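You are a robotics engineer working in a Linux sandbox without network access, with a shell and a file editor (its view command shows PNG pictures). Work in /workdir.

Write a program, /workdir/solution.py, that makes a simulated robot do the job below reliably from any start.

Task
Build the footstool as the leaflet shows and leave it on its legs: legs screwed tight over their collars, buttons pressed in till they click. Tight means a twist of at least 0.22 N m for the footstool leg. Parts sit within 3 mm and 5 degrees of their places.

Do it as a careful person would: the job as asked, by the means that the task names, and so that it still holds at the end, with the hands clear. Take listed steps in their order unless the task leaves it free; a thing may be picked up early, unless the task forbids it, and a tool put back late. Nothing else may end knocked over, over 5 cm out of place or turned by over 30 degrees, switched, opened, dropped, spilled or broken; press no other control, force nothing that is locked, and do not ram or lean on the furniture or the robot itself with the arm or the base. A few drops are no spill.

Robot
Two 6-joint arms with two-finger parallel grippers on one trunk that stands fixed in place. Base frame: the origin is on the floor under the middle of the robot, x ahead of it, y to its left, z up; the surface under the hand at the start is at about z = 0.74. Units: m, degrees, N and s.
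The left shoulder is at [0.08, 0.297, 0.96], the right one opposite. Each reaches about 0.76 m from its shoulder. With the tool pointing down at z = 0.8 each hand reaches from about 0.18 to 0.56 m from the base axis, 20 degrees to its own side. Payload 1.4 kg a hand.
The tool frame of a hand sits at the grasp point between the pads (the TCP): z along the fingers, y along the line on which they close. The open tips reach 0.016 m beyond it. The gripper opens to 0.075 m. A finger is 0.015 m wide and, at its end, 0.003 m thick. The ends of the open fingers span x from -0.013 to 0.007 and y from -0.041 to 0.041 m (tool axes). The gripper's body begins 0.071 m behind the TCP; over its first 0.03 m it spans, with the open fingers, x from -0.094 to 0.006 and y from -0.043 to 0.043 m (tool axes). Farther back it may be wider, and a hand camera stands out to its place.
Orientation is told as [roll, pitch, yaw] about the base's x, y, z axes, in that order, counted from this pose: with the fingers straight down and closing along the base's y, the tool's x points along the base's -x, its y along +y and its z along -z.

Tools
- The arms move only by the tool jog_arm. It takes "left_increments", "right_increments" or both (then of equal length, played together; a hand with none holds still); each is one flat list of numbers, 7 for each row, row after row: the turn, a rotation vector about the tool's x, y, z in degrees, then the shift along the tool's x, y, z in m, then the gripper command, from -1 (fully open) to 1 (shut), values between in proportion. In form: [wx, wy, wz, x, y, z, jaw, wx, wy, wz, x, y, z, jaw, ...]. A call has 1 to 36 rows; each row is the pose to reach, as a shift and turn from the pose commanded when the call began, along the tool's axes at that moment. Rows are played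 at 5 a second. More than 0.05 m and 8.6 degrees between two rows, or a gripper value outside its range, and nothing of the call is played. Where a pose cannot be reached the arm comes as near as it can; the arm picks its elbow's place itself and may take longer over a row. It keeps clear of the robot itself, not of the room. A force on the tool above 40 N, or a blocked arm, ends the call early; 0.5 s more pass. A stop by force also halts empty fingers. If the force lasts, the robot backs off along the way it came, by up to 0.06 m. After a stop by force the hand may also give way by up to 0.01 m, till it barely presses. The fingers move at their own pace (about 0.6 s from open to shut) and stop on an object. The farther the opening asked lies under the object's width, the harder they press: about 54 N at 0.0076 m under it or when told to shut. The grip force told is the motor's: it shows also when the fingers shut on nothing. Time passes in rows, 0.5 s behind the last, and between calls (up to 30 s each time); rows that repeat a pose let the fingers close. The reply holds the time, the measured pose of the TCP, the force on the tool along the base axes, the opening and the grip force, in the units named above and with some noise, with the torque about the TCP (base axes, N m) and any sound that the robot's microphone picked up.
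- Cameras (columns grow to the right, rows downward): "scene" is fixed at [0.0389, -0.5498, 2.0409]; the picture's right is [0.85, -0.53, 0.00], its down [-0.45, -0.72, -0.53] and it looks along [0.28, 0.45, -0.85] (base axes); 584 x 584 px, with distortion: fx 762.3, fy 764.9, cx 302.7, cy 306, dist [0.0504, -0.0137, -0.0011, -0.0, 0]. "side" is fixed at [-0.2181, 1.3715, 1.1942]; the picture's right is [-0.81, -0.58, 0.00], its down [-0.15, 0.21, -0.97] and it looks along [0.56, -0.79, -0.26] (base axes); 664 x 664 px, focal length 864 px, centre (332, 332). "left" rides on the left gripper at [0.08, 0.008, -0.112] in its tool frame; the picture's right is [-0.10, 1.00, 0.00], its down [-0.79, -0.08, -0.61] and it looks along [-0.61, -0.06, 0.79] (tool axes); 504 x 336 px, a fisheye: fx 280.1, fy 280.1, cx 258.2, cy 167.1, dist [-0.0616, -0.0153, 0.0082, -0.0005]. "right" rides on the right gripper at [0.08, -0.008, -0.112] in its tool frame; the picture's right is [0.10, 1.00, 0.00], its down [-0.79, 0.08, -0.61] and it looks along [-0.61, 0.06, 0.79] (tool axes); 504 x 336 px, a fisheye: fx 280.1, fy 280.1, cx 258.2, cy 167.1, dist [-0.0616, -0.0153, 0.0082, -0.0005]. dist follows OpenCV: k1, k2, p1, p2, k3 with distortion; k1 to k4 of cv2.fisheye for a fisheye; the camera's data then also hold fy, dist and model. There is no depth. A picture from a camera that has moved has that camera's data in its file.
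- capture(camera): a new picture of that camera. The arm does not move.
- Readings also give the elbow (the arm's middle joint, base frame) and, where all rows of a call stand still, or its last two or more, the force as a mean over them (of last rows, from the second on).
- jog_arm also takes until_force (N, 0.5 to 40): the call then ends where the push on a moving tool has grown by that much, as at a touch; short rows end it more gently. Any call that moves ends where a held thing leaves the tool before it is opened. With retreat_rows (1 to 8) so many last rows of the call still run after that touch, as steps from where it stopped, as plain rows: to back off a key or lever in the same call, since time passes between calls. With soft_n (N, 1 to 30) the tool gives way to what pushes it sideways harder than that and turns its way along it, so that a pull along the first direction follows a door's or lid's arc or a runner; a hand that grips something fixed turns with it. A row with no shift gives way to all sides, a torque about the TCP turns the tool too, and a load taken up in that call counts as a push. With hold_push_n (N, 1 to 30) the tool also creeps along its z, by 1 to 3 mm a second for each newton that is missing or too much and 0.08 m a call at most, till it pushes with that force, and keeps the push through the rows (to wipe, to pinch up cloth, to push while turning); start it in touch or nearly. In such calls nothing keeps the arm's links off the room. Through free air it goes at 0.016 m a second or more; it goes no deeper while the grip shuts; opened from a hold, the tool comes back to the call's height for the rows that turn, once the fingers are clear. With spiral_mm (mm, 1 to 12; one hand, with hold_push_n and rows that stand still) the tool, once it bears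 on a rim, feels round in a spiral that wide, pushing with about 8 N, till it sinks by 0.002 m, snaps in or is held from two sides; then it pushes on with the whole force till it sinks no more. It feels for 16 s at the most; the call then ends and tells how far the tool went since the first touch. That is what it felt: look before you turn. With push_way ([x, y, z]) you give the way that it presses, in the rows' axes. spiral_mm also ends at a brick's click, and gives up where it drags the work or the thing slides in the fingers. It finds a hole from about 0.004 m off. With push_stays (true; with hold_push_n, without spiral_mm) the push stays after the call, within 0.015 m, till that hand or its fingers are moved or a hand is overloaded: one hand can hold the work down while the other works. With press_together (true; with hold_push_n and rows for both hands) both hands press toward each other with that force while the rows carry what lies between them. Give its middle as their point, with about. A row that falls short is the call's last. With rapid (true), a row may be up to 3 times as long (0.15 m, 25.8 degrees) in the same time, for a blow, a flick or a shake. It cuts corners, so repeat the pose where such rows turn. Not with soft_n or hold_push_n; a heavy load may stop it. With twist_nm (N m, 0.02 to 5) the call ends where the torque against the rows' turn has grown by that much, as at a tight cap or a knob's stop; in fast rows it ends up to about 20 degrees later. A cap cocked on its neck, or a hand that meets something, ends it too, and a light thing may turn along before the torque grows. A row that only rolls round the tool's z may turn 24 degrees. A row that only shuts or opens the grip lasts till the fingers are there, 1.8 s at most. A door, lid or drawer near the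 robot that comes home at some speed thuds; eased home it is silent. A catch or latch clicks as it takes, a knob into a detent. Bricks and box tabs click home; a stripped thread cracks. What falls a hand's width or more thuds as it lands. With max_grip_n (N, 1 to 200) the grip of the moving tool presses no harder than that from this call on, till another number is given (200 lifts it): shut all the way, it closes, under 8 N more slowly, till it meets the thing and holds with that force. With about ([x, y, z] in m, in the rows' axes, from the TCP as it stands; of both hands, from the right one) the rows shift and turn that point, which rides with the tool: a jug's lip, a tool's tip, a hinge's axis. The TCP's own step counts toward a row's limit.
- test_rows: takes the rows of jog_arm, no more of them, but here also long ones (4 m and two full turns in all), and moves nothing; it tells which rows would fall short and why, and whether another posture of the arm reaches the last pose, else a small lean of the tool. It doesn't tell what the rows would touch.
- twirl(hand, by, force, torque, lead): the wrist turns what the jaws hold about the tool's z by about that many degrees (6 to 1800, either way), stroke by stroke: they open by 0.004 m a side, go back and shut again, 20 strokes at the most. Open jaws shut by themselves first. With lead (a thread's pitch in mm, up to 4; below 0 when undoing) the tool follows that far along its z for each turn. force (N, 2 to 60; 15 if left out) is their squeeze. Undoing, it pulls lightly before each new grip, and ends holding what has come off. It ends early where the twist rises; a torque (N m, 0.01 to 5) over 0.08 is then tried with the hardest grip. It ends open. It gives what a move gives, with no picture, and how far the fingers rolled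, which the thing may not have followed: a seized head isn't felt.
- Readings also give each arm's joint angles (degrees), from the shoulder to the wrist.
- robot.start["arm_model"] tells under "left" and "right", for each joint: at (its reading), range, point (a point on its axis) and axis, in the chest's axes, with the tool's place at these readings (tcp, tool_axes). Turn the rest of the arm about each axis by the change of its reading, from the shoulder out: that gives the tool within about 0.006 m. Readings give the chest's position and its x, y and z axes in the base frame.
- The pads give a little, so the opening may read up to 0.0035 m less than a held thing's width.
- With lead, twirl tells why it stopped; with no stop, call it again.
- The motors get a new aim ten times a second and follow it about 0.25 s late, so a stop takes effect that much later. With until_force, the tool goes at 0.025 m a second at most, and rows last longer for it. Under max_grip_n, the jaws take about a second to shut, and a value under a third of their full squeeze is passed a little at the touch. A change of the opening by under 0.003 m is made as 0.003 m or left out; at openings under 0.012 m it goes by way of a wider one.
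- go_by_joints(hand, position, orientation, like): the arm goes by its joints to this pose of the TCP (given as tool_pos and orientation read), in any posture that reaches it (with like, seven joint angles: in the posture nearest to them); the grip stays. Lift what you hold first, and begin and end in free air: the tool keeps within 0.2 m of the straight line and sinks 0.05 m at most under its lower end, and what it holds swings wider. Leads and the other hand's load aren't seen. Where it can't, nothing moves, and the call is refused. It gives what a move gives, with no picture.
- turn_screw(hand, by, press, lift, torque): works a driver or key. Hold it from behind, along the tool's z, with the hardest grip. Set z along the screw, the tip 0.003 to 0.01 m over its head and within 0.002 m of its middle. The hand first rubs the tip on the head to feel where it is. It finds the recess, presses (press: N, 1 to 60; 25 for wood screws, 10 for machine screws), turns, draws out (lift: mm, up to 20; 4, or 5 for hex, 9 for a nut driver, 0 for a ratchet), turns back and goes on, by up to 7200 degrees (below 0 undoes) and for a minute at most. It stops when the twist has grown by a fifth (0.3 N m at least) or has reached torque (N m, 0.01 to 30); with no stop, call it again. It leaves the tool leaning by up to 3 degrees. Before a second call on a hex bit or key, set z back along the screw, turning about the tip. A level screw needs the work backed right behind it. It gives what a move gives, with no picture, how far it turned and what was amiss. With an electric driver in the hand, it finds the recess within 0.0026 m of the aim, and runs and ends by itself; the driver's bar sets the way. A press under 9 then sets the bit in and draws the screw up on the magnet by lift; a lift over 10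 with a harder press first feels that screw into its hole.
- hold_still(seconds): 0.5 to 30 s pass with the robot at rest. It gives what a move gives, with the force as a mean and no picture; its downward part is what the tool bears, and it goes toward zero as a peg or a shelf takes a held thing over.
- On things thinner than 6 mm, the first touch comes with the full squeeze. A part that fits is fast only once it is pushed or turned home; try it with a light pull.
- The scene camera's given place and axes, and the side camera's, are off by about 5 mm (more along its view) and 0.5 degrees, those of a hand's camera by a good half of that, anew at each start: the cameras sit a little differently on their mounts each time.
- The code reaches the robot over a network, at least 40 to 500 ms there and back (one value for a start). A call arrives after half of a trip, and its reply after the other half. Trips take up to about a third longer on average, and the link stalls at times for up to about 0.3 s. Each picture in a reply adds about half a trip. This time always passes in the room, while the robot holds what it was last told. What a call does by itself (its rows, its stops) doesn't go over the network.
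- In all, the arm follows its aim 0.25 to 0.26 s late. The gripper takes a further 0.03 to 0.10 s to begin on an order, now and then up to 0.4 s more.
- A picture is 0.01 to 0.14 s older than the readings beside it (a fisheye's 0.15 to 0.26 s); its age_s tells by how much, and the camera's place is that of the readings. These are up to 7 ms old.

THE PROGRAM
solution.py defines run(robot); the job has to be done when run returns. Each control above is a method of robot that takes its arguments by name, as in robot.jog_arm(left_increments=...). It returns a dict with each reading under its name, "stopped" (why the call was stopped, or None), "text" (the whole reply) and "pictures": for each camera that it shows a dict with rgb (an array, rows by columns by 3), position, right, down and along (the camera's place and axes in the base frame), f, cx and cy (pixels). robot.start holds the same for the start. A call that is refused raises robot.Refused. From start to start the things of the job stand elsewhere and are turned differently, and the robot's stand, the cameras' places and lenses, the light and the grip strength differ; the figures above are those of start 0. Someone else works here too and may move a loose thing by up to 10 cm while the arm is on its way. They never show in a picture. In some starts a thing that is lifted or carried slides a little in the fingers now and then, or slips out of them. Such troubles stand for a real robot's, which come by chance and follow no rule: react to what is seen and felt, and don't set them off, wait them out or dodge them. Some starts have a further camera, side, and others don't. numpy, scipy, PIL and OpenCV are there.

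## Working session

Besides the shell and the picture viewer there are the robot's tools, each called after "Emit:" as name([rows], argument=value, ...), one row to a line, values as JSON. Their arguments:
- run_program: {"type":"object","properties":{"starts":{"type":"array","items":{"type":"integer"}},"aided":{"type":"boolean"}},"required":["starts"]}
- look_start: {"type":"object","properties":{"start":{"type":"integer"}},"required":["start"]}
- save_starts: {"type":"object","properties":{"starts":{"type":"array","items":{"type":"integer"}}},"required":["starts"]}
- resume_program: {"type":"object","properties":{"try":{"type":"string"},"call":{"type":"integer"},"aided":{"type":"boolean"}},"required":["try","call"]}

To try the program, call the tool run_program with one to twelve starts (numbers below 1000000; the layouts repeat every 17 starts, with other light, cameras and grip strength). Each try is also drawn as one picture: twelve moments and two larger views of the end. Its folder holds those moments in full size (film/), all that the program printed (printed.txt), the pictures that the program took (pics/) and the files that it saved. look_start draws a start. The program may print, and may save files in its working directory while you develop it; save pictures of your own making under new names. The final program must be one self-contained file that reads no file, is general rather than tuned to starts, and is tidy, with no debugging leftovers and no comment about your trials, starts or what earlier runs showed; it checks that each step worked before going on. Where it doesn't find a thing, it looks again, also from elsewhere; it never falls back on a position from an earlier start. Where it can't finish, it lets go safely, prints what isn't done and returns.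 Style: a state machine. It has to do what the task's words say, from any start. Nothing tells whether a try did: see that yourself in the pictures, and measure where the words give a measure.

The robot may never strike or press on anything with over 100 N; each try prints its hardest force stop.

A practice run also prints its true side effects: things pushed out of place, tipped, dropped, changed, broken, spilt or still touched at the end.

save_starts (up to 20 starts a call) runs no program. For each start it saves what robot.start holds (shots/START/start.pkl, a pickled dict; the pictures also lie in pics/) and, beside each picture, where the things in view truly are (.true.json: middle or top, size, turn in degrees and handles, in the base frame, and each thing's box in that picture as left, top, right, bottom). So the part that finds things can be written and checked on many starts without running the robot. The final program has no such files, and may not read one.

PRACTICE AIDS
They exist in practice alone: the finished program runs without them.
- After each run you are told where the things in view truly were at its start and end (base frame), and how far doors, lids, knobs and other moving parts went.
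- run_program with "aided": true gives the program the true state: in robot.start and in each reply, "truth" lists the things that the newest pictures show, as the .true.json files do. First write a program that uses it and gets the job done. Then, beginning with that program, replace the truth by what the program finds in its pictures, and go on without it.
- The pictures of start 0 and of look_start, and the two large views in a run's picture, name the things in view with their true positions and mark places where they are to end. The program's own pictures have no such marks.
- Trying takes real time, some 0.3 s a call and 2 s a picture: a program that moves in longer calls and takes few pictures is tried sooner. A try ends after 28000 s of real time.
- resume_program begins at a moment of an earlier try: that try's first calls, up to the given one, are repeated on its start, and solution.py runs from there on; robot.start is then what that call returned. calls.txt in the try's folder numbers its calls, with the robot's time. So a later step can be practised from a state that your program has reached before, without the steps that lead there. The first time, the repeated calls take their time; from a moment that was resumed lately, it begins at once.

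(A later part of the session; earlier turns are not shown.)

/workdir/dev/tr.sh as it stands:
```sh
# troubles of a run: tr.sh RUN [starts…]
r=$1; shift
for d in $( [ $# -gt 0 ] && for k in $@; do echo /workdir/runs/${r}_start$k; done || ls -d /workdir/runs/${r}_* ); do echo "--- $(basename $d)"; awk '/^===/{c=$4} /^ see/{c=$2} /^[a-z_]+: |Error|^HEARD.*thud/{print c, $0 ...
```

```bash
cd /workdir; cat dev/src/40_arm.py dev/src/55_scout.py
```

```text
# ---------------------------------------------------------------- moving an arm

STIFFNESS = np.array([80.0, 80.0, 80.0, 10.0, 10.0, 10.0])
FRICTION = np.array([0.25, 1.1, 1.0, 0.62, 0.58, 0.64]) * DEG
SAG = np.array([0, 0, -0.2, 0.05, 0, 0.1]) * DEG
NIP = np.array([0, 0, -0.009])


class Arm:
    """One arm. Postures are true joint angles; the aims sent allow for errors, friction and load."""

    def __init__(self, robot, side):
        self.robot, self.side = robot, side
        self.heard = []
        self.read(robot.start)
        self.aim, self.jaw = self.q.copy(), OPEN
        self.in_step = False
        self.slack, self.way = np.zeros(6), np.zeros(6)
        self.sag, self.friction = SAG.copy(), FRICTION.copy()
        self.burden, self.burden_at = np.zeros(3), NIP
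        self.held = self.move = self.origin = None
        self.greys = []
        picture = robot.start["pictures"].get(side) or robot.capture(camera=side)["pictures"][side]
        u, _, vt = np.linalg.svd(np.array([picture["right"], picture["down"], picture["along"]]).T)
        self.errors = Errors(side, inv(forward(side, self.q)) @ pose(picture["position"], u @ vt))

    def read(self, reply):
        side, sign = self.side, SIDE[self.side]
        j = reply[side + "_joint angles"]
        q = np.array([-sign * j[0], j[1], j[3] - 90, j[4] - 90, sign * (j[5] - 90), sign * j[6]]) * DEG
        told = pose(reply[side + "_tool_pos"],
                    Rotation.from_euler("xyz", reply[side + "_orientation"], degrees=True).as_matrix())
        weights = np.repeat([5.0, 0.75], 3)
        A = jacobian(side, q) * weights[:, None]
        self.q = q + np.linalg.solve(A.T @ A + np.eye(6), A.T @ (gap(forward(side, q), told) * weights))
        self.opening = reply[side + "_grip_width"]
        self.force = np.array(reply[side + "_contact_force"])
        self.torque = np.array(reply[side + "_ft_torque"])
        self.reply = reply
        if reply.get("heard"):
            self.heard.append(str(reply["heard"]))
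            print("HEARD", reply["heard"])  # DEV

    def load_torques(self, q=None):
        """What the outer force that the hand is meant to bear puts on the joints."""
        q = self.q if q is None else q
        if not self.burden.any():
            return np.zeros(6)
        q = q + self.errors.values[Errors.ZERO]
        return self.burden @ jacobian(self.side, q, carry(forward(self.side, q), self.burden_at))[:3]

    @property
    def posture(self):
        return self.errors.joints(self.q, self.slack, self.load_torques())

    @property
    def pose(self):
        return self.hand_at(self.posture)

    def hand_at(self, posture):
        return self.errors.stand() @ forward(self.side, posture)

    def reach(self, T):
        return inverse(self.side, inv(self.errors.stand()) @ T)

    def room(self, posture, weight=np.zeros(3), at=NIP):
        """How far from the joints' limits a posture is, and the aim that would bear a weight in it."""
        q = posture - self.errors.values[Errors.ZERO]
        if norm(weight) < 2:
            return joint_room(q)
        T, places, axes, _ = chain(self.side, posture)
        point = T[..., :3, 3] + (T[..., :3, :3] @ at[..., None])[..., 0]
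        torques = np.sum(axes * cross(point[..., None, :] - places, weight), -1)
        give = np.sum(torques ** 2 / STIFFNESS, -1) / norm(weight) - 5 * MM * norm(weight)
        return np.min([joint_room(q), joint_room(q - torques / STIFFNESS) + 2 * DEG,
                       np.interp(np.nan_to_num(give), [0.02, 0.045, 0.06], [90, 10, 1.55]) * DEG], 0)

    def within_limits(self, posture):
        """The posture within the joints' limits that brings the hand nearest to where this one would."""
        low, high = self.errors.values[Errors.ZERO] + [JOINT_LOW + DEG, JOINT_HIGH - DEG]
        T, q, weights = forward(self.side, posture), np.clip(posture, low, high), np.repeat([1, 0.1], 3)
        for _ in range(4 * (q != posture).any()):
            J = jacobian(self.side, q) * weights[:, None] * ((q > low) & (q < high))
            step = np.linalg.solve(J.T @ J + 1e-3 * np.eye(6), J.T @ (weights * gap(forward(self.side, q), T)))
            q = np.clip(q + step, low, high)
        return q

    def clicked(self):
        return any(word in sound for sound in self.heard for word in ("snap", "click"))

    def pace(self):
        """A heavy load is moved slowly."""
        return 1 - 0.6 * ramp(norm(self.burden), 1, 6)

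    def look(self):
        return View(self.robot.capture(camera=self.side)["pictures"][self.side], self)

    def rows_to(self, aim, back, length):
        """The rows that take the aim on to this one, as counted in a call, none of them too long."""
        step = gap(forward(self.side, self.aim), forward(self.side, aim))
        count = int(max(norm(step[:3]) / 0.047, norm(step[3:]) / (8 * DEG)) / length) + 1
        steps, self.aim = back @ forward(self.side, np.linspace(self.aim, aim, count + 1)[1:]), aim
        return np.c_[rotvec(steps[:, :3, :3]) * TOOL_AXES / DEG, steps[:, :3, 3] * TOOL_AXES,
                     np.full(count, np.clip(1 - 2 * self.jaw / OPEN, -1, 1))].tolist()

    def eased(self, q, burden):
        """The aim, drawn toward where the arm is: a call that ends too far off its aim counts as blocked."""
        excess = norm((forward(self.side, self.aim) - forward(self.side, q))[:3, 3]) - 5 * MM * norm(burden)
        return q + (self.aim - q) * 0.045 / excess if excess > 0.046 else None

    def send(self, steps, **options):
        """Play steps, each the joints' aim, the readings that it should lead to, the burden and the opening."""
        self.regain_step()
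        while steps:
            back, rows = inv(forward(self.side, self.aim)), []
            while steps and len(rows) < 29:
                aim, q, burden, self.jaw = steps.pop(0)
                rows += self.rows_to(np.clip(aim, JOINT_LOW, JOINT_HIGH), back, 3 if options.get("rapid") else 1)
            if self.eased(q, burden) is not None:
                print("  eased")  # DEV
                rows += self.rows_to(np.clip(self.eased(q, burden), JOINT_LOW, JOINT_HIGH), back, 1)
            self.read(self.robot.jog_arm(**{self.side + "_increments": sum(rows, [])}, **options))
            if self.reply["stopped"] or "out of reach" in self.reply["text"]:
                print("STOP", [l for l in self.reply["text"].split("\n") if not l.startswith(("left_", "right_", "chest"))], self.q / DEG, self.aim / DEG, self.force)  # DEV
                self.lose_step()
                if "torque grew" in str(self.reply["stopped"]):
                    return
                raise Trouble(f"the {self.side} arm was stopped: {self.reply['stopped'] or 'out of reach'}")

    def lose_step(self):
        self.aim, self.in_step = self.q + self.sag, False

    def regain_step(self):
        """After a call that ended at an aim of the robot's own choosing, set a known one."""
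        if not self.in_step:
            aim = np.clip(self.q + self.sag, JOINT_LOW + DEG, JOINT_HIGH - DEG)
            T = forward(self.side, aim)
            with suppress(self.robot.Refused):
                self.read(self.robot.go_by_joints(
                    hand=self.side, position=T[:3, 3].tolist(), like=self.reply[self.side + "_joint angles"],
                    orientation=Rotation.from_matrix(T[:3, :3]).as_euler("xyz", degrees=True).tolist()))
                self.aim, self.in_step = aim, True

    def follow(self, postures, rest=2, jaw=None, burden=None, free=True, **options):
        """Go through postures, a row each. In free air, learn how far each joint trails its aim."""
        if not np.isfinite(postures).all():
            raise Trouble(f"the {self.side} arm cannot reach that far")
        jaws = np.broadcast_to(self.jaw if jaw is None else jaw, len(postures))
        burdens = np.linspace(self.burden, self.burden if burden is None else burden, len(postures) + 1)
        start = last = self.q
        steps, way = [], np.zeros(6)
        idle = self.aim + self.load_torques() / STIFFNESS - self.q - self.sag
        idle = np.clip(idle, -0.8 * self.friction, 0.8 * self.friction)
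        for posture, self.burden, jaw in zip(postures, burdens[1:], jaws):
            load = self.load_torques(posture - self.errors.values[Errors.ZERO])
            q = self.errors.readings(posture, self.slack, load)
            moving = np.abs(q - last) > 0.03 * DEG
            way, last = np.where(moving, np.sign(q - last), way), np.where(moving, q, last)
            aim = q + self.sag + np.where(way, way * self.friction, idle) - load / STIFFNESS
            steps.append((aim, q, self.burden, jaw))
        self.send(steps + steps[-1:] * rest, **options)
        went = self.q - start
        far = np.abs(last - start) > 0.5 * DEG
        self.slack = np.where(far, way, np.clip(self.slack + went / (0.1 * DEG), -1, 1))
        if free and rest:
            short = np.clip(last - self.q, -DEG, DEG) * np.abs(way)
            turned = (way * self.way < 0) & ~far
            share = np.where(turned, 0.4, 0.1)
            self.friction = np.clip(self.friction + share * short * way, 0.4 * FRICTION, 1.6 * FRICTION)
            self.sag = np.clip(self.sag + (0.95 - share) * short, -3 * DEG, 3 * DEG)
        self.way = np.where(way != 0, way, self.way)

    def glide(self, T, step=0.012, partly=False, **options):
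        """Go straight to a pose; if it need be reached only partly, as near as the joints allow."""
        start, way = self.pose, gap(self.pose, T)
        count = int(max(norm(way[:3]), 0.2 * norm(way[3:])) / step) + 1
        postures = self.reach(np.array([moved(start, way * (i + 1) / count) for i in range(count)]))
        postures = [self.within_limits(posture) for posture in postures if np.isfinite(posture).all()]
        short = gap(self.hand_at(postures[-1]), T) if postures else way
        if not postures or max(norm(short[:3]), 0.1 * norm(short[3:])) > (0.03 if partly else 0.004):
            raise Trouble(f"the {self.side} arm cannot reach {np.round(T[:3, 3], 3)}")
        self.follow(postures, **options)

    def miss(self, T, point=NIP):
        return carry(T, point) - carry(self.pose, point)

    def settle(self, T, within=2.5 * MM, point=NIP, **options):
        for _ in range(3):
            if norm(self.miss(T, point)) > within:
                self.glide(T, **options)

    def wrist_turn(self, point, way):
        """The turn of the wrist's joints that shifts a point of the hand this way, seen from above."""
        posture = self.posture
        J = jacobian(self.side, posture, carry(forward(self.side, posture), point))[:2] * [0, 0, 0, 1, 1, 0]
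        return way[..., :2] @ np.linalg.solve(J @ J.T + 0.03 ** 2 * np.eye(2), J)

    def nudge(self, point, goal, within=0.5 * MM):
        """Bring a point of the hand over a goal by the wrist alone, whose joints move most finely."""
        for _ in range(5):
            way = goal - carry(self.pose, point)
            print("  nudge", way / MM)  # DEV
            if norm(way[:2]) < within:
                break
            self.follow([self.posture + self.wrist_turn(point, 0.85 * way)])

    def grip(self, opening, **options):
        """Move the fingers alone."""
        self.jaw = opening
        row = [0.0] * 6 + [float(np.clip(1 - 2 * opening / OPEN, -1, 1))]
        for _ in range(3):
            self.read(self.robot.jog_arm(**{self.side + "_increments": row}, **options))
            if self.reply["stopped"]:
                self.lose_step()
            if opening or self.reply[self.side + "_grip_force"] > 8:
                break

    def swing(self, *postures, pace=1.0, **options):
        """Go by the joints through these postures, starting and ending gently."""
        corners = [self.posture, *postures]
        path = np.vstack([np.linspace(a, b, 12) for a, b in zip(corners, corners[1:])])
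        T = forward(self.side, path)
        turns = norm(rotvec(T[1:, :3, :3] @ T[:-1, :3, :3].transpose(0, 2, 1)))
        rows = np.max([norm(np.diff(T[:, :3, 3], axis=0)) / 0.04, turns / (6.8 * DEG),
                       np.abs(np.diff(path, axis=0)).max(1) / (12 * DEG)], 0)
        rows = np.r_[0, np.cumsum(rows / pace + 1e-9)]
        count = int(rows[-1]) + 2
        steps = np.minimum(1, np.minimum(np.arange(count) + 1.2, np.arange(count)[::-1] + 0.8) / 2)
        at = np.cumsum(steps) / steps.sum() * rows[-1]
        self.follow(np.array([np.interp(at, rows, joint) for joint in path.T]).T, **options)


# ---------------------------------------------------------------- looking around

# Hand poses from which the whole table is seen: x, y, z, roll, pitch, yaw.
LOOKOUTS = {
    "right": [(0.32, -0.12, 0.97, 0, 0, 15), (0.42, -0.02, 0.95, -10, -5, 80), (0.5, -0.16, 0.96, 8, -25, 15),
              (0.42, -0.1, 0.96, 14, 5, -65), (0.4, -0.33, 0.97, 6, -3, -90), (0.25, -0.35, 0.98, 5, 8, 0),
              (0.42, -0.45, 0.96, -12, 5, 75), (0.49, -0.27, 0.95, -22, 0, 90)],
    "left": [(0.32, 0.08, 0.97, 0, 0, -25), (0.4, 0, 0.95, 8, 0, -85), (0.49, 0.1, 0.96, -8, -25, -35),
             (0.41, 0.36, 0.98, 12, 8, -95), (0.25, 0.33, 0.98, -5, 8, -5), (0.43, 0.16, 0.96, -14, 5, 70),
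             (0.4, 0.46, 0.98, -8, -5, 85), (0.28, 0.58, 0.98, 12, 0, 10)]}
ALL_ROUND = rz(np.arange(0, 360, 15) * DEG)
NUDGED = np.r_[MM, MM, 0, 0, 0, 0.5 * DEG]
SLID = np.r_[[MM] * 3, [2 * DEG] * 3]


def lookouts(arm):
    return [pose(row[:3], Rotation.from_euler("xyz", row[3:], degrees=True).as_matrix())
            for row in LOOKOUTS[arm.side]]


def stiff(arm, T, *burden):
    """A cost for hand poses near the joints' limits; infinite out of reach."""
    room = arm.room(arm.reach(T), *burden)
    return np.where(room > 1.6 * DEG, np.exp(-np.abs(room) / (10 * DEG)) + 6 * ramp(room, 6 * DEG, 0), np.inf)


class Scout:
    """Moves the hands about and keeps the world up to date with what their cameras show."""

    def __init__(self, robot):
        self.arms = [Arm(robot, side) for side in LOOKOUTS]
        self.world = World(self.arms)
        self.dice = np.random.default_rng(0)
        self.last_known = []

    def survey(self):
        """Look over the table from well above it; learn the arms' errors and find the parts."""
        world, views = self.world, []
        self.arms[1].swing(PARKED[self.arms[1].side], jaw=OPEN)
        for arm in self.arms:
            own = []
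            for T in lookouts(arm):
                arm.swing(inverse(arm.side, T), jaw=OPEN)
                own.append(arm.look())
            arm.swing(PARKED[arm.side])
            find_mount(arm, own)
            world.enter(arm.errors)
            views += own
        calibrate(world.belief, views)
        search = Search(world, views)
        search.find_table()
        for shapes in ((FRAME, RACK), (FRAME, RACK, PAD, SLAT, LEG)):
            search.find(*shapes, least=0.62)
            for view in views:
                world.observe(view)
        search.find_fixtures()
        search.find_all()

    def look(self, arm, *wanted):
        """Take a picture. Tells whether it shows the wanted parts, if need be a little off their places."""
        world = self.world
        self.view = arm.look()
        before = keep_view(self, arm)  # DEV
        for holder in self.arms:
            if holder.held:
                world.doubt(holder.held, 0.25 * SLID)
        world.observe(self.view)
        for part in wanted:
            if part in self.view.missed:
                world.doubt(part, 5 * (NUDGED if part.bearer is None else SLID))
                world.match(self.view, part)
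        log_view(self, arm, before)  # DEV
        return self.view.seen.keys() >= set(wanted)

    def park(self, arm):
        if norm(arm.posture - PARKED[arm.side]) > 12 * DEG:
            self.go(arm, PARKED[arm.side])

    def go(self, arm, posture, opening=None, **options):
        if arm.room(posture) <= 1.5 * DEG:
            raise Trouble(f"the {arm.side} arm cannot reach its goal")
        route = Space(self.world, arm).route(arm.posture, posture, max(arm.opening, opening or 0))
        arm.swing(*route, jaw=opening, pace=arm.pace(), **options)

    def travel(self, arm, T, opening=None, **options):
        """Take a hand to a pose by a free way; the other arm, if idle, gets out of the way first."""
        for other in self.arms:
            if other is not arm and not other.held:
                self.park(other)
        self.go(arm, arm.reach(T), opening, **options)

    def rise(self, arm, by):
        arm.glide(Space(self.world, arm).way_off(arm.pose, by, arm.opening))

    def vantage(self, point, distance, earlier=(), slant=0.0):
        """A hand and a free pose from which its camera sees a point, unlike the earlier poses."""
        R = np.vstack([ALL_ROUND @ ry(pitch * DEG) for pitch in (10, -10, -30, -45, -60, -75)])
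        T = np.vstack([pose(point + (distance + more) * R[:, :, 2], R) for more in (0, 0.05, 0.1, 0.16)])
        costs = 1.5 * (lean(T) - slant) ** 2 + 10 * norm(T[:, :3, 3] - point) + 0.2 * self.dice.random(len(T))
        for other in earlier:
            costs += 2 * ramp(norm((T - other) @ [-0.08, 0, 0.112, 1]), 0.16, 0)
        options = []
        for arm in (arm for arm in self.arms if not arm.held):
            postures = arm.reach(T)
            space = Space(self.world, arm, alone=not any(a.held for a in self.arms))
            free = space.room(postures, OPEN) > 0.03
            total = np.where(free, costs + stiff(arm, T) + 0.25 * norm(postures - arm.posture), np.inf)
            options.append((total.min(), arm, T[total.argmin()]))
        cost, arm, T = min(options, key=lambda option: option[0])
        if not np.isfinite(cost):
            raise Trouble(f"no hand can look at {np.round(point, 2)}")
        return arm, T

    def make_sure(self, arm, part):
        if not self.look(arm, part):
            self.lose(part)
            raise Trouble(f"the {part} is not where it should be")

    def inspect(self, part, distance):
        arm, T = self.vantage(part.place, distance)
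        self.travel(arm, T, OPEN)
        self.make_sure(arm, part)

    def lose(self, part):
        print("lost sight of the", part)
        self.last_known.append(part.place * [1, 1, 0] + TABLE * Z)
        self.world.lose(part)

    def search_poses(self):
        """Where to look from: round the places where things were lost, then over the whole table."""
        for point in self.last_known[::-1]:
            earlier = []
            for _ in range(3):
                arm, T = self.vantage(point, 0.22, earlier)
                earlier.append(T)
                yield arm, T
        for arm in self.arms:
            for T in lookouts(arm):
                T = moved(T, self.dice.normal(0, 1, 6) * [0.02, 0.03, 0, 0.05, 0.05, 0.1])
                if Space(self.world, arm, alone=True).room(arm.reach(T[None]), OPEN)[0] > 0.03:
                    yield arm, T

    def search(self, *shapes):
        """Look until no part of these shapes is missing, or there is nowhere left to look from."""
        views = []
        for arm, T in self.search_poses():
            self.travel(arm, T, OPEN)
            self.look(arm)
            views.append(self.view)
            if len(views) > 1:
                Search(self.world, views[-5:]).find_all(max(0.68, 0.9 - 0.04 * len(views)))
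            if not any(map(self.world.missing, shapes)):
                break
        self.last_known = []
```

```bash
cd /workdir; cat dev/src/35_search.py dev/src/25_trace.py
```

```text
# ---------------------------------------------------------------- finding things

CELL = 0.003
CHART = grid(0.08 + CELL * np.arange(312), -0.75 + CELL * np.arange(600), [TABLE]).reshape(312, 600, 3)
ASKEW = np.r_[[4 * MM] * 3, [12 * DEG] * 3]


class Lie:
    """A way for a part to lie on the table, with the levels at which its cross-sections are looked for."""

    def __init__(self, shape, tilt, height, levels, headings=(0,), spread=RESTING, axis=1):
        self.shape, self.tilt, self.levels, self.spread = shape, tilt, levels, spread
        self.poses = pose(height * Z, rz(np.array(headings) * DEG) @ turn(axis, tilt * DEG))

    def stencil(self, T, level):
        """Weights that are high where a colour fills the cross-section and not what surrounds it."""
        half = int((self.shape.radius + 0.012) / CELL)
        steps = CELL * np.arange(-half, half + 1)
        inside = self.shape.distance(carry(inv(T), grid(steps, steps, [level]))) < -0.5 * MM
        inside = np.uint8(inside.reshape(len(steps), -1))
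        around = cv2.dilate(inside, disc(9)) - cv2.dilate(inside, disc(3))
        return np.float32(inside / inside.sum() - around / around.sum())


HALF_TURN, FULL_TURN = np.arange(0, 180, 5), np.arange(0, 360, 8)
TOPPLED = Lie(BUTTON, 45, 0.0135, [0.0135], np.arange(0, 360, 45), RESTING * [1, 1, 3, 12, 12, 6])
LIES = (Lie(FRAME, 180, FRAME_HALF, [0.02], HALF_TURN),
        Lie(STOOL, 0, 0.1505, [0.158], HALF_TURN),
        Lie(STOOL, 180, FRAME_HALF, [0.02, 0.1], HALF_TURN),
        Lie(STOOL, 86.1, 0.1006, [0.02, 0.1, 0.175], FULL_TURN, axis=0),
        Lie(STOOL, 86.1, 0.1405, [0.02, 0.14, 0.255], FULL_TURN),
        Lie(FOOTSTOOL, 0, 0.1855, [0.2], HALF_TURN),
        Lie(PAD, 0, 0.0325, [0.045], HALF_TURN),
        Lie(RACK, 0, 0.009, [0.014], HALF_TURN),
        Lie(SLAT, 0, 0.0055, [0.008], HALF_TURN),
        Lie(LEG, 0, 0.065, [0.012, 0.06, 0.12]),
        Lie(LEG, 93.3, 0.0162, [0.016], FULL_TURN, RESTING * [1, 1, 2, 4, 4, 2]),
        Lie(COLLAR, 0, 0.004, [0.006]),
        Lie(BUTTON, 0, 0.018, [0.018]),
        Lie(BUTTON, 0, 0.026, [0.026]),
        TOPPLED,
        Lie(BUTTON, 90, 0.013, [0.013], np.arange(0, 360, 30), RESTING * [1, 1, 3, 12, 12, 5]),
        Lie(BUTTON, 180, 0.004, [0.004], spread=RESTING * [1, 1, 3, 30, 30, 1]),
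        Lie(BUTTON, 0, 0.024, [0.024], spread=ASKEW))


def prism(outline, low, high, up=Z):
    """A body that rises from the convex hull of points on the table."""
    corners = cv2.convexHull(np.float32(outline[:, :2]))
    corners = np.pad(cv2.approxPolyDP(corners, 0.004, True)[:, 0], ((0, 0), (0, 1)))
    normals, corners = cross(np.roll(corners, -1, 0) - corners, up), corners + low * Z
    return Solid(np.vstack([corners, corners + (high - low) * up]), np.vstack([normals, Z, -Z]))


def obstacle(solid):
    return Shape("obstacle", None, [solid], [np.zeros((0, 10))]), np.eye(4)


class Search:
    """Finds things by laying pictures over one another, as if seen from above."""

    def __init__(self, world, views):
        self.world, self.views = world, views

    def spread_out(self, level):
        """For each view, the pixels of the chart's cells at a level, and how well it sees them."""
        coarse = cv2.resize(CHART, None, fx=0.25, fy=0.25) + level * Z
        for view in self.views:
            data = np.dstack([view.project(coarse), norm(coarse - view.pose[:3, 3])])
            data = cv2.resize(np.float32(data), None, fx=4, fy=4)
            pixels, distance = data[..., :2], data[..., 2]
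            yield view, pixels, view.free(pixels) * (distance < 0.65) * (0.3 / distance) ** 2

    def covered(self, view, but):
        """The pixels that known parts account for."""
        mask = np.zeros_like(view.gripper)
        for part in set(self.world.parts) - set(but):
            for solid in part.shape.solids:
                corners = carry(part.pose, solid.corners)
                pixels = view.project((corners + corners[:, None]).reshape(-1, 3) / 2 if len(corners) < 9 else corners)
                if view.inside(pixels, -80).any():
                    cv2.fillConvexPoly(mask, cv2.convexHull(np.int32(pixels.round())), 1)
        return cv2.dilate(mask, disc(5))

    def layer(self, colour, level, covered):
        total, weights = 0.02, 0.1
        for view, pixels, weight in self.spread_out(level):
            weight = weight * (sample(covered[view], pixels, cv2.INTER_NEAREST) == 0)
            total = total + weight * (view.shows("warm", pixels) + view.shows(colour, pixels)) / 2
            weights = weights + weight
        return np.float32(total / weights)

    def bare_table(self):
        votes = sum((weight > 0) * view.shows("table", pixels) for view, pixels, weight in self.spread_out(0))
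        bare = cv2.morphologyEx(np.uint8(votes > 0.9), cv2.MORPH_OPEN, disc(5))
        _, labels, stats, _ = cv2.connectedComponentsWithStats(bare)
        return bare, labels == 1 + stats[1:, cv2.CC_STAT_AREA].argmax()

    def find_table(self):
        self.world.table = prism(CHART[self.bare_table()[1]], 0, 2)

    def find_fixtures(self):
        """What else covers a good piece of the table is the leaflet, which leans back. It is kept clear of."""
        cells = CHART.reshape(-1, 3)
        unknown = (self.bare_table()[0].ravel() == 0) & (self.world.table.distance(cells) < 0)
        for shape, T in self.world.bodies():
            unknown[unknown] = shape.distance(carry(inv(T), cells[unknown])) > 0.02
        unknown = cv2.morphologyEx(np.uint8(unknown.reshape(CHART.shape[:2])), cv2.MORPH_OPEN, np.ones((19, 19)))
        count, labels = cv2.connectedComponents(unknown)
        for label in range(1, count):
            solid = prism(CHART[labels == label], TABLE, TABLE + 0.3, Z + 0.3 * X)
            if all(solid.distance(part.place) > 0 for part in self.world.parts):
                self.world.fixtures.append(obstacle(solid))

    def confirm(self, shape, T, spread):
        """Fit a part that is thought to lie here to the views that show it best. Gives its match and pose."""
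        others = self.world.bodies()
        ranks = []
        for view in self.views:
            distance = norm(T[:3, 3] - view.pose[:3, 3])
            if distance < 0.6 + shape.radius and view.inside(view.project(T[:3, 3]), -1000 * shape.radius):
                share = Trace(view, shape, T, others).share
                ranks += [(share / distance, view)] * int(share > 0.3)
        P, own, matches = np.diag(spread ** 2), np.diag(np.repeat([1.0 * MM, 0.3 * DEG], 3) ** 2), []
        for _, view in sorted(ranks, key=lambda rank: -rank[0])[:4]:
            trace = Trace(view, shape, T, others)
            if trace.fit(P + own):
                H = trace.rows
                S = H @ (P + own) @ H.T + np.eye(6)
                gain = np.linalg.solve(S, H @ P).T
                T, P = moved(T, gain @ trace.misfit), P - gain @ H @ P
                trace.match -= 0.005 * trace.misfit @ np.linalg.solve(S, trace.misfit)
            matches.append(trace.match)
        return (sum(matches) + 0.15) / (len(matches) + 0.3), T

    def is_free(self, shape, T, overlap=np.inf):
        """Whether a part could be here: on the table, and not within something else."""
        bodies = self.world.bodies() + self.world.fixtures
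        return self.world.table.distance(T[:3, 3]) < 0 and all(
            other.distance(carry(inv(at), T[:3, 3])) > (7 * MM if other is shape else -MM)
            and other.distance(carry(inv(at) @ T, shape.solids[0].corners)).min() > -overlap for other, at in bodies)

    def spots(self, lie, covered):
        """The poses in which a part may lie this way, by the colours alone, a few for each spot."""
        shape = lie.shape
        layers = [self.layer(shape.colour, level, covered) for level in lie.levels]
        merit, which = np.zeros(CHART.shape[:2]), np.zeros(CHART.shape[:2], int)
        for i, T in enumerate([pose(lie.poses[0, :3, 3])] if shape is BUTTON else lie.poses):
            fill = np.mean([cv2.filter2D(layer, -1, lie.stencil(T, level))
                            for layer, level in zip(layers, lie.levels)], 0)
            merit, which = np.maximum(merit, fill), np.where(fill > merit, i, which)
        for _ in range(self.world.missing(shape) + 8):
            cell = np.unravel_index(merit.argmax(), merit.shape)
            if merit[cell] > 0.22:
                yield shifted(lie.poses if shape is BUTTON else lie.poses[[which[cell]]], CHART[cell])
            cv2.circle(merit, (int(cell[1]), int(cell[0])), int(min(0.03, shape.radius) / CELL), 0, -1)

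    def find(self, *shapes, least):
        """Enter the parts of these shapes that are missing from the world and show in the views."""
        found, fits = [], []

        def take(match, lie, T):
            if match > least and self.world.missing(lie.shape) and self.is_free(lie.shape, T, 2.5 * MM):
                print("  find", lie.shape.name, "tilt %d" % (lean(T) / DEG), T[:3, 3] / MM, "match %.2f" % match)  # DEV
                found.append(self.world.add(lie.shape, T, lie.spread))

        for shape in filter(self.world.missing, shapes):
            covered = {view: self.covered(view, self.world.of(COLLAR) * (shape is BUTTON)) for view in self.views}
            for lie in (lie for lie in LIES if lie.shape is shape and self.world.missing(shape)):
                for guesses in self.spots(lie, covered):
                    if self.world.missing(shape) and self.is_free(shape, guesses[0]):
                        match, T = max((self.confirm(shape, T, lie.spread) for T in guesses), key=lambda fit: fit[0])
                        fits.append((match - 0.04 * (lie.spread is not RESTING), lie, T))
                        if fits[-1][0] > 0.85:
                            take(*fits.pop())
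        for fit in sorted(fits, key=lambda fit: -fit[0]):
            take(*fit)
        return found

    def find_all(self, least=0.68):
        return [part for shapes in ((FRAME, STOOL, FOOTSTOOL, PAD, RACK), (LEG, SLAT), (BUTTON, COLLAR),
                                   (LEG, COLLAR, BUTTON))
                for part in self.find(*shapes, least=least)]


# ---------------------------------------------------------------- fitting a part's outline to a picture

def hidden(eye, P, bodies, margin):
    """Whether points lie behind any of these bodies, each a shape with its pose."""
    behind = np.zeros(len(P), bool)
    sight = unit(P - eye)
    for shape, T in bodies:
        near = ~behind & (norm(cross(T[:3, 3] - eye, sight)) < shape.radius + margin)
        if near.any():
            back = inv(T)
            own_eye, points = carry(back, eye), carry(back, P[near])
            behind[near] = np.any([solid.hides(own_eye, points, margin) for solid in shape.solids], 0)
    return behind


PATCH = grid(*[np.arange(-24, 25) * MM] * 2, [0]).reshape(49, 49, 3)


def eyelet(view, T, hole):
    """Looks for the metal ring of a hole in the pad, by its lack of colour. Gives how far it lies from where
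    it is expected, if it shows in full, and whether the hole is plainly covered."""
    sight, pixels = carry(inv(T), view.pose[:3, 3]) - hole, view.project(carry(T, hole + PATCH))
    free, out = view.free(pixels), norm(PATCH)
    if sight[2] / norm(sight) ** 2 < 1.3 or unit(sight)[2] < 0.25 or free.mean() < 0.3:
        return None, False
    red, _, blue = sample(view.smooth, pixels).transpose(2, 0, 1)
    colour = (red - blue) / (red + 10)
    bare = np.float32(np.where(free, ramp(colour / max(0.2, np.percentile(colour[free], 70)), 0.8, 0.4), 1))
    core, around = (cv2.filter2D(bare, -1, np.float32(mask / mask.sum())[15:-15, 15:-15])
                    for mask in (out < 3 * MM, np.abs(out - 8 * MM) < MM))
    merit = np.where(out < 0.017, core - 10 * around, -1)
    if merit.max() < 0.5:
        return None, core[out < 6 * MM].max() < 0.25
    own = bare * (norm(PATCH - PATCH.reshape(-1, 3)[merit.argmax()]) < 7.5 * MM)
    return np.tensordot(own, PATCH, 2) / own.sum(), False


class Trace:
    """The outline that a shape should show at a pose, and how it must move to match the picture."""

    NOISE = 0.55

    def __init__(self, view, shape, T, others):
        self.view, self.shape, self.start, self.others = view, shape, T, others
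        self.twist, self.swell = np.zeros(6), 0.0
        self.match = self.foreign = self.bare = 0.0
        self.draw()

    def draw(self):
        """Work out the visible outline at the pose reached so far."""
        view, T = self.view, moved(self.start, self.twist)
        eye = view.pose[:3, 3]
        P, out, contour = self.shape.outline(carry(inv(T), eye))
        own = ~hidden(carry(inv(T), eye), P, [(self.shape, np.eye(4))] * (self.shape in (FRAME, STOOL, FOOTSTOOL)), -0.2 * MM)
        world = carry(T, P)
        shown = own & view.free(view.project(world)) & (norm(world - view.palm) > 0.045)
        shown[shown] = ~hidden(eye, world[shown], self.others, 1.5 * MM)
        if self.shape is BUTTON:  # It does not stand out against the pad.
            shown &= ~hidden(eye, world + unit(world - eye), [body for body in self.others if body[0].holes.size], 4 * MM)
        self.share = (shown & contour).sum() / max(1, (own & contour).sum())
        self.points, self.out, self.contour = P[shown], out[shown], contour[shown]

    def linear(self):
        """Pixels of the outline, the way across it there, and how far a twist moves it that way."""
        T = moved(self.start, self.twist)
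        P, out = carry(T, self.points), self.out @ T[:3, :3].T
        pixels, G = self.view.slopes(P, T[:3, 3])
        along = np.einsum("nij,nj->ni", G[:, :, :3], cross(out, P - self.view.pose[:3, 3]))
        across = unit(along)[:, ::-1] * [1, -1]
        across *= np.sign(np.einsum("ni,nij,nj->n", across, G[:, :, :3], out))[:, None]
        return pixels, across, np.einsum("ni,nij->nj", across, G), G.mean(0)

    def slide(self, spread):
        """Shift the whole outline to where the part's colour fills it best."""
        pixels, across, _, G = self.linear()
        S = G @ spread @ G.T + np.eye(2)
        reach = min(45.0, 3.5 * np.sqrt(np.linalg.eigvalsh(S)[1]))
        some = np.flatnonzero(self.contour)[::1 + self.contour.sum() // 50]
        shifts = grid(*[np.linspace(-reach, reach, 2 * int(reach / 1.5) + 1)] * 2, [0])[:, :2]
        colours = self.view.colours
        image = (np.float32(colours["warm"]) + colours[self.shape.colour]) / 510
        inner, outer = (sample(image, shifts[:, None] + pixels[some] + k * across[some]) for k in (-2, 2))
        merit = (inner - outer).mean(1) - 0.012 * np.einsum("ni,ij,nj->n", shifts, np.linalg.inv(S), shifts)
        self.twist = spread @ G.T @ np.linalg.solve(S, shifts[merit.argmax()])

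    def edges(self, pixels, across, reach):
        """How far across the outline the likeliest edge lies at each point, and how clear it is."""
        offsets = np.arange(-reach - 1.5, reach + 1.51, 0.5)
        spots = pixels[:, None] + across[:, None] * offsets[:, None]
        rgb = sample(self.view.smooth, spots, cv2.INTER_CUBIC)
        change = (rgb[:, 3:] - rgb[:, :-3]) / 1.5
        cooling = np.maximum(0, change @ [-0.6, -0.4, 0.85]) * self.contour[:, None]
        strength = norm(change) / 1.7 + 2 * cooling
        offsets = offsets[1:-4] + 0.75
        before, here, after = strength[:, :-2], strength[:, 1:-1], strength[:, 2:]
        clear = np.minimum(here / (rgb[:, 2:-3].mean(2) + 25), 0.25) / 0.25
        if reach > 3:
            warm = self.view.shows("warm", spots)
            clear = clear * (0.5 + 0.5 * (warm[:, :-5] - warm[:, 5:]))
        clear = clear * (here >= before) * (here > after) * self.view.free(spots[:, 2:-3], 1)
        best = np.arange(len(pixels)), (clear * np.exp(-(offsets / reach) ** 2)).argmax(1)
        between = (after - before)[best] / (2 * here - before - after + 1e-6)[best].clip(1e-6) / 4
        return offsets[best[1]] + np.clip(between, -0.25, 0.25), ramp(clear[best], 0.08, 0.4)

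    def find_holes(self):
        """The holes that show, and their pixels."""
        T = moved(self.start, self.twist)
        found = [(hole, eyelet(self.view, T, hole)[0]) for hole in self.shape.holes]
        self.holes, off = np.array([pair for pair in found if pair[1] is not None]).reshape(-1, 2, 3).transpose(1, 0, 2)
        self.hole_pixels = self.view.project(carry(T, self.holes + off))

    def hole_misfits(self):
        """How a twist moves the holes in the picture, and how far off they are."""
        T = moved(self.start, self.twist)
        pixels, G = self.view.slopes(carry(T, self.holes), T[:3, 3])
        return G.reshape(-1, 6), (self.hole_pixels - pixels).ravel()

    def fit(self, spread):
        """Fit the pose, which is known beforehand to within this covariance. Tells if it matches."""
        self.find_holes()
        if len(self.holes) < 2 and self.contour.sum() >= 8:
            self.slide(spread)
            self.find_holes()
        by_holes = len(self.holes) > 1
        if by_holes:
            G, misfit = self.hole_misfits()
            self.twist = spread @ G.T @ np.linalg.solve(G @ spread @ G.T + np.eye(len(G)), misfit + G @ self.twist)
        prior = np.linalg.inv(np.pad(spread + 1e-9 * np.eye(6), (0, 1)) + np.diag([0] * 6 + [0.2 ** 2]))
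        for reach in (8, 5, 3, 2, 1.5) if self.shape.radius > 0.03 else (4, 3, 2, 1.5):
            if reach > 2:
                self.draw()
            if self.contour.sum() < (1 if by_holes else 8):
                return False
            pixels, across, J, _ = self.linear()
            misfit, clear = self.edges(pixels + across * (self.swell * self.contour)[:, None], across, reach)
            crowding = np.sum(norm(pixels[:, None] - pixels) < 3, 1) * (1 + len(self.holes)) ** 2
            trust = clear * np.where(self.contour, 1, 0.4 * (reach < 3)) / crowding + 1e-9
            rows, more = self.hole_misfits()
            J, misfit = np.vstack([np.c_[J, self.contour], np.pad(rows, ((0, 0), (0, 1)))]), np.r_[misfit, more]
            noise = np.r_[self.NOISE / np.sqrt(trust), np.full(len(more), 0.25)] * max(1, reach / 2)
            step, weights = robust_step(J, misfit, noise, prior, np.r_[self.twist, self.swell], reach * 0.7)
            self.twist, self.swell = self.twist + step[:6], self.swell + step[6]
        self.left, more = np.split(misfit - J @ step, [len(pixels)])
        inside = self.view.shows("table", pixels - 2.5 * across)[self.contour] < 0.5
        self.match = np.mean(inside & ((np.abs(self.left) < 1) & (clear > 0.1))[self.contour])
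        self.match = min(1, self.match + 0.25 * by_holes * np.sum(norm(more.reshape(-1, 2)) < 1))
        self.bare = 1 - inside.mean()
        self.foreign = np.mean(self.view.shows("warm", pixels - 2.5 * across)[self.contour] < 0.35)
        self.summarise(J, weights, misfit - J @ step)
        return self.match > 0.55 and (by_holes or self.foreign < 0.35)

    def summarise(self, J, weights, left):
        """Boil the fit down to six measurements of the twist, each with a noise of one."""
        info = J.T @ (J * weights[:, None])
        pull = J.T @ (weights * (left + J @ np.r_[self.twist, self.swell]))
        share = info[:6, 6] / (info[6, 6] + 0.2 ** -2)
        info, pull = info[:6, :6] - np.outer(share, info[6, :6]), pull[:6] - share * pull[6]
        sight = self.start[:3, 3] - self.view.pose[:3, 3]
        blur = 0.12 * norm(sight) / self.view.focal[0] + 0.08 * MM
        floor = np.diag(np.repeat([blur, blur / self.shape.radius], 3))
        floor[:3, :3] += 1.5 * blur / self.shape.radius * np.outer(sight, unit(sight))
        strengths, ways = np.linalg.eigh(floor @ info @ floor)
        strengths = np.maximum(strengths, 1e-9)
        gain = np.sqrt(strengths / (1 + strengths))
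        self.rows = gain[:, None] * ways.T @ inv(floor)
        self.misfit = gain * (ways.T @ floor @ pull) / strengths
```

```bash
cd /workdir; cat dev/src/65_screw.py dev/src/75_pad.py; cd dev; bash tr.sh 026 | cut -c1-170 | head -120
```

```text
# ---------------------------------------------------------------- screwing a leg on

class Screwing:
    """Turns a leg down its bolt in strokes, slowly and by feel near the thread's end, then tightens it."""

    OPENING, GRIP, FREE_TURN, TIGHT = 0.044, 30, 1330 * DEG, 0.34

    def __init__(self, handler, leg):
        self.handler, self.world, self.leg = handler, handler.world, leg
        options = []
        yaws = np.arange(-180, 181, 5) * DEG
        for self.arm in handler.arms:
            space = Space(self.world, self.arm, [leg], alone=True)
            for self.pitch in np.array([10, 0, -10, -18, -26, -34, -42, -50, -58]) * DEG:
                postures = self.arm.reach(self.hand(yaws))
                free = (space.room(postures, self.OPENING) > 0.012) & (self.arm.room(postures) > 7 * DEG)
                for run in np.split(np.arange(len(yaws)), np.flatnonzero(~free)):
                    run = yaws[run[free[run]]]
                    if len(run) > 5:
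                        merit = min(run[-1] - run[0], 200 * DEG) + self.pitch
                        options.append((merit, self.arm, self.pitch, run[-1], run[0]))
        if not options:
            raise Trouble(f"no hand can turn the {leg}")
        _, self.arm, self.pitch, self.first, self.last = max(options, key=lambda option: option[0])

    def hand(self, yaw):
        R = rz(yaw) @ ry(self.pitch)
        return pose(carry(self.leg.pose, 0.038 * Z) - R @ NIP, R)

    def yaw(self):
        middle = (self.first + self.last) / 2
        return middle + heading(rz(-middle) @ self.arm.pose[:3, :3] @ ry(-self.pitch))

    def sweep(self, end, step=15 * DEG, **options):
        start = self.yaw()
        count = int(abs(end - start) / step) + 2
        steps = np.minimum(1, np.minimum(np.arange(count) + 1, np.arange(count)[::-1] + 0.7) / 2)
        postures = self.arm.reach(self.hand(start + (end - start) * np.cumsum(steps) / steps.sum()))
        if self.arm.room(postures).min() < 0:
            raise Trouble(f"the {self.leg} has moved out of reach")
        self.arm.follow(postures, rapid=step > 7 * DEG, rest=1, **options)

    def shut(self, squeeze):
        self.arm.grip(0, max_grip_n=squeeze)
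        if not 0.022 < self.arm.opening < 0.034:
            raise Trouble(f"the fingers missed the {self.leg}")

    def twist(self):
        arm = self.arm
        return (arm.torque + cross(arm.pose[:3, 3] - self.leg.place, arm.force))[2]

    def watch(self):
        self.world.doubt(self.leg.bearer, 2 * NUDGED)
        self.world.doubt(self.leg, np.eye(6)[2] * MM)
        if not (self.handler.look(self.arm, self.leg.bearer) and self.leg.misses < 2 or self.handler.look(self.arm, self.leg)):
            if self.leg.misses > 1:
                self.handler.lose(self.leg)
            raise Trouble(f"the {self.leg} is not seen on its bolt")

    def run(self):
        arm, leg, middle = self.arm, self.leg, (self.first + self.last) / 2
        print("screw", arm.side, self.pitch / DEG, self.first / DEG, self.last / DEG)  # DEV
        before = leg.bearer.pose  # DEV
        self.handler.travel(arm, Space(self.world, arm).way_off(self.hand(middle), 0.045, self.OPENING), self.OPENING)
        self.watch()
        arm.glide(self.hand(middle))
        while not leg.fast:
            if leg.turned > 2.2 * self.FREE_TURN:
                raise Trouble(f"the {leg} turns without getting tight")
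            if self.stroke():
                self.tighten(middle + 10 * DEG)
        print("frame moved", gap(before, leg.bearer.pose) / U6)  # DEV
        self.handler.rise(arm, 0.045)

    def stroke(self):
        """Go back, grip, turn and let go. Tells whether the turn met resistance."""
        arm, leg = self.arm, self.leg
        self.sweep(self.first)
        arm.settle(self.hand(self.first), 4 * MM)
        m1 = arm.miss(self.hand(self.first)) / MM  # DEV
        self.shut(self.GRIP)
        free_end = max(self.last, self.first - self.FREE_TURN + leg.turned)
        if free_end < self.first - 30 * DEG:
            self.sweep(free_end, free=False)
        if free_end > self.last + 15 * DEG:
            self.sweep(self.last, 5 * DEG, free=False, twist_nm=0.15)
        leg.turned += self.first - self.yaw()
        resisted, astray = arm.reply["stopped"] or self.twist() > 0.25, arm.miss(self.hand(self.yaw()))
        print("stroke %.0f twist %.2f" % (leg.turned / DEG, self.twist()), m1, astray / MM, arm.force, arm.opening)  # DEV
        arm.grip(self.OPENING)
        if norm(astray) > 6 * MM:
            self.watch()
        return resisted

    def tighten(self, yaw):
        """Turn on in small steps with the hardest grip, bearing down so that the frame stays."""
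        arm = self.arm
        self.sweep(yaw + 4 * DEG)
        self.watch()
        arm.glide(self.hand(yaw))
        unloaded, twists = self.twist(), []
        self.shut(200)
        arm.burden_at = NIP
        while len(twists) < 8 and not self.leg.fast:
            yaw -= 3 * DEG
            arm.glide(self.hand(yaw), 0.004, burden=6 * Z, free=False)
            twists.append(self.twist() - unloaded)
            self.leg.fast = len(twists) > 2 and min(twists[-2:]) > self.TIGHT
        arm.follow([arm.posture], burden=np.zeros(3), free=False, rest=0)
        arm.grip(self.OPENING)
        self.watch()
        print("tighten", round(unloaded, 2), np.array(twists), "leg height %.1f" % (self.leg.local[2, 3] / MM + 85.5))  # DEV


# ---------------------------------------------------------------- fitting the pad

class Padding:
    """Sets the held pad's dowels into the frame's holes, the one farthest from the hand first."""

    TILT = 2.3 * DEG

    def __init__(self, handler, arm, stool):
        self.handler, self.world, self.arm, self.pad, self.stool = handler, handler.world, arm, arm.held, stool
        lifted = handler.best_turn(arm, shifted(stool.pose @ SEATS[PAD][0], 0.024 * Z))
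        self.seat = inv(stool.pose) @ shifted(lifted, -0.024 * Z)
        tips = DOWELS + PAD.foot
        self.onlooker, self.dowel = None, tips[(tips @ arm.move.grasp.back).argmin()]

    @property
    def back(self):
        return self.arm.move.grasp.at(self.stool.pose @ self.seat).back

    def over_seat(self, height, tilt=TILT):
        """The hand's pose with the pad's far dowel this high over its seat, and the near side raised by a tilt."""
        T = shifted(self.stool.pose @ self.seat, height * Z)
        tip = carry(T, self.dowel)
        return pose(tip, rot(tilt * cross(self.back, Z))) @ shifted(T, -tip) @ inv(self.pad.local)

    def is_down(self, within):
        off = gap(self.stool.pose @ self.seat, self.pad.pose)
        print("pad", off / U6, self.arm.force, true_gap(self))  # DEV
        return off[2] < within and norm(off[:2]) < 4 * MM

    def watch(self):
        """The hand that holds the pad sees it only edge on; the other hand's camera has the last word."""
        if self.arm.held:
            self.handler.check_hold(self.arm, self.stool)
            self.is_down(0)  # DEV
            self.world.doubt(self.pad, SLID * [3, 0.5, 3, 0.2, 1.5, 0.2])
        return self.onlooker and self.handler.look(self.onlooker, self.pad, self.stool)

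    def hover(self):
        arm = self.arm
        for height in (0.022, 0.016):
            self.watch()
            self.is_down(0)  # DEV
            arm.settle(self.over_seat(height), MM, carry(self.pad.local, self.dowel), partly=True)

    def rub(self, width):
        """Bear on the far dowel and zigzag across its hole; once it is in, the pad turns about it."""
        arm, start, weight = self.arm, self.over_seat(2 * MM), GRASPS[PAD].weight
        along = unit(start[:3, 2] * [1, 1, 0])
        arm.glide(start, 0.003, burden=0.75 * weight, free=False, partly=True)
        phases = np.linspace(0, 2 * np.pi, 71)[1:, None]
        path = 0.7 * width * np.sin(10 * phases) * along + width * np.sin(phases) * cross(Z, along)
        for piece in np.split(path, 5):
            if not self.is_down(7.5 * MM):
                arm.follow(arm.reach(shifted(start, piece)), free=False)
        arm.glide(self.over_seat(0.0, 0.5 * DEG), 0.003, burden=0.3 * weight, free=False, partly=True)
        self.world.doubt(self.stool, 2 * NUDGED)
        self.world.doubt(self.pad, 0.5 * SLID)

    def let_go(self):
        """Open the hand so that its lower finger stays where it is, and draw that out from under the pad."""
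        arm, pad = self.arm, self.pad
        arm.held = None
        self.world.put(pad, None, self.stool.pose @ self.seat, 6 * SEATED)
        arm.glide(shifted(arm.pose, 6 * MM * Z), 0.003, jaw=arm.opening + 0.012, burden=np.zeros(3), free=False, partly=True)
        arm.glide(shifted(arm.pose, 0.034 * self.back), 0.004, free=False, partly=True)
        arm.settle(shifted(pad.pose @ arm.move.grasp.entry, -2 * MM * Z), 8 * MM, partly=True)
        self.handler.rise(arm, 0.04)
        self.world.doubt(self.stool, 2 * NUDGED)
        if not self.watch():
            self.handler.inspect(pad, 0.15)

    def run(self):
        arm = self.arm
        self.handler.travel(arm, self.over_seat(0.045))
        with suppress(Trouble):
            other, T = self.handler.vantage(self.stool.place + 0.03 * Z, 0.2, slant=50 * DEG)
            self.handler.travel(other, T, OPEN)
            self.onlooker = other
        for width in (4 * MM, 6 * MM, 5 * MM, 8 * MM):
            self.hover()
            self.rub(width)
            self.watch()
            if self.is_down(5.5 * MM):
                self.let_go()
                break
            arm.glide(self.over_seat(0.02), 0.004, burden=GRASPS[PAD].weight, partly=True)
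        if arm.held or not self.is_down(2.5 * MM):
            raise Trouble(f"the dowels of the {self.pad} do not go in")
        self.world.put(self.pad, self.stool, self.stool.pose @ self.seat, SEATED)
--- 026_start10
 46 clear_bench: fingers missed button; 54 clear_bench: button is not where it should be; 118 collars: fingers missed collar; 513 legs: leg has slid far in fingers; 523 l
--- 026_start11
 772 pad: left arm cannot reach; 950 buttons: button is not where it should be x9;
--- 026_start12
 288 legs: leg did not stay where it was put x2; 525 legs: right arm was stopped: stopped in row 5 (right hand): held thing left; 592 legs: leg did not stay where it was 
--- 026_start13
 76 clear_bench: fingers missed slat x2; 417 legs: leg did not stay where it was put; 1000 buttons: left arm cannot reach; 1087 buttons: button does not go in; 1110 butto
--- 026_start15
 566 legs: right arm was stopped: stopped in row 5 (right hand): held thing left; 716 turn_over: right arm was stopped: stopped in row 36 (right hand): arm was bl; 718 tu
--- 026_start16
 755 buttons: left arm cannot reach; 777 buttons: button did not stay where it was put; 913 buttons: button does not go in; 934 buttons: button did not stay where it was 
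--- 026_start2
 163 HEARD thud; 163 collars: right arm was stopped: stopped in row 7 (right hand): held thing le; 308 legs: leg has moved out of reach; 366 legs: fingers missed leg; 375
--- 026_start3
 820 buttons: button did not stay where it was put; 912 buttons: button does not go in x5; 1275 buttons: right arm cannot reach x3;
--- 026_start5
 386 legs: leg did not stay where it was put; 585 legs: fingers missed leg x9;
--- 026_start6
 358 legs: leg did not stay where it was put; 620 legs: leg is not where it should be x3; 710 legs: no hand can bring leg to its place x6;
--- 026_start8
 332 legs: fingers missed leg; 339 legs: left arm was stopped: stopped in row 7 (left hand): force on tool pass; 885 turn_over: left arm was stopped: stopped in row 36 (l
--- 026_start9
 62 clear_bench: slat is not where it should be; 87 clear_bench: left arm was stopped: out of reach; 145 collars: right arm was stopped: stopped in row 5 (right hand): he
```

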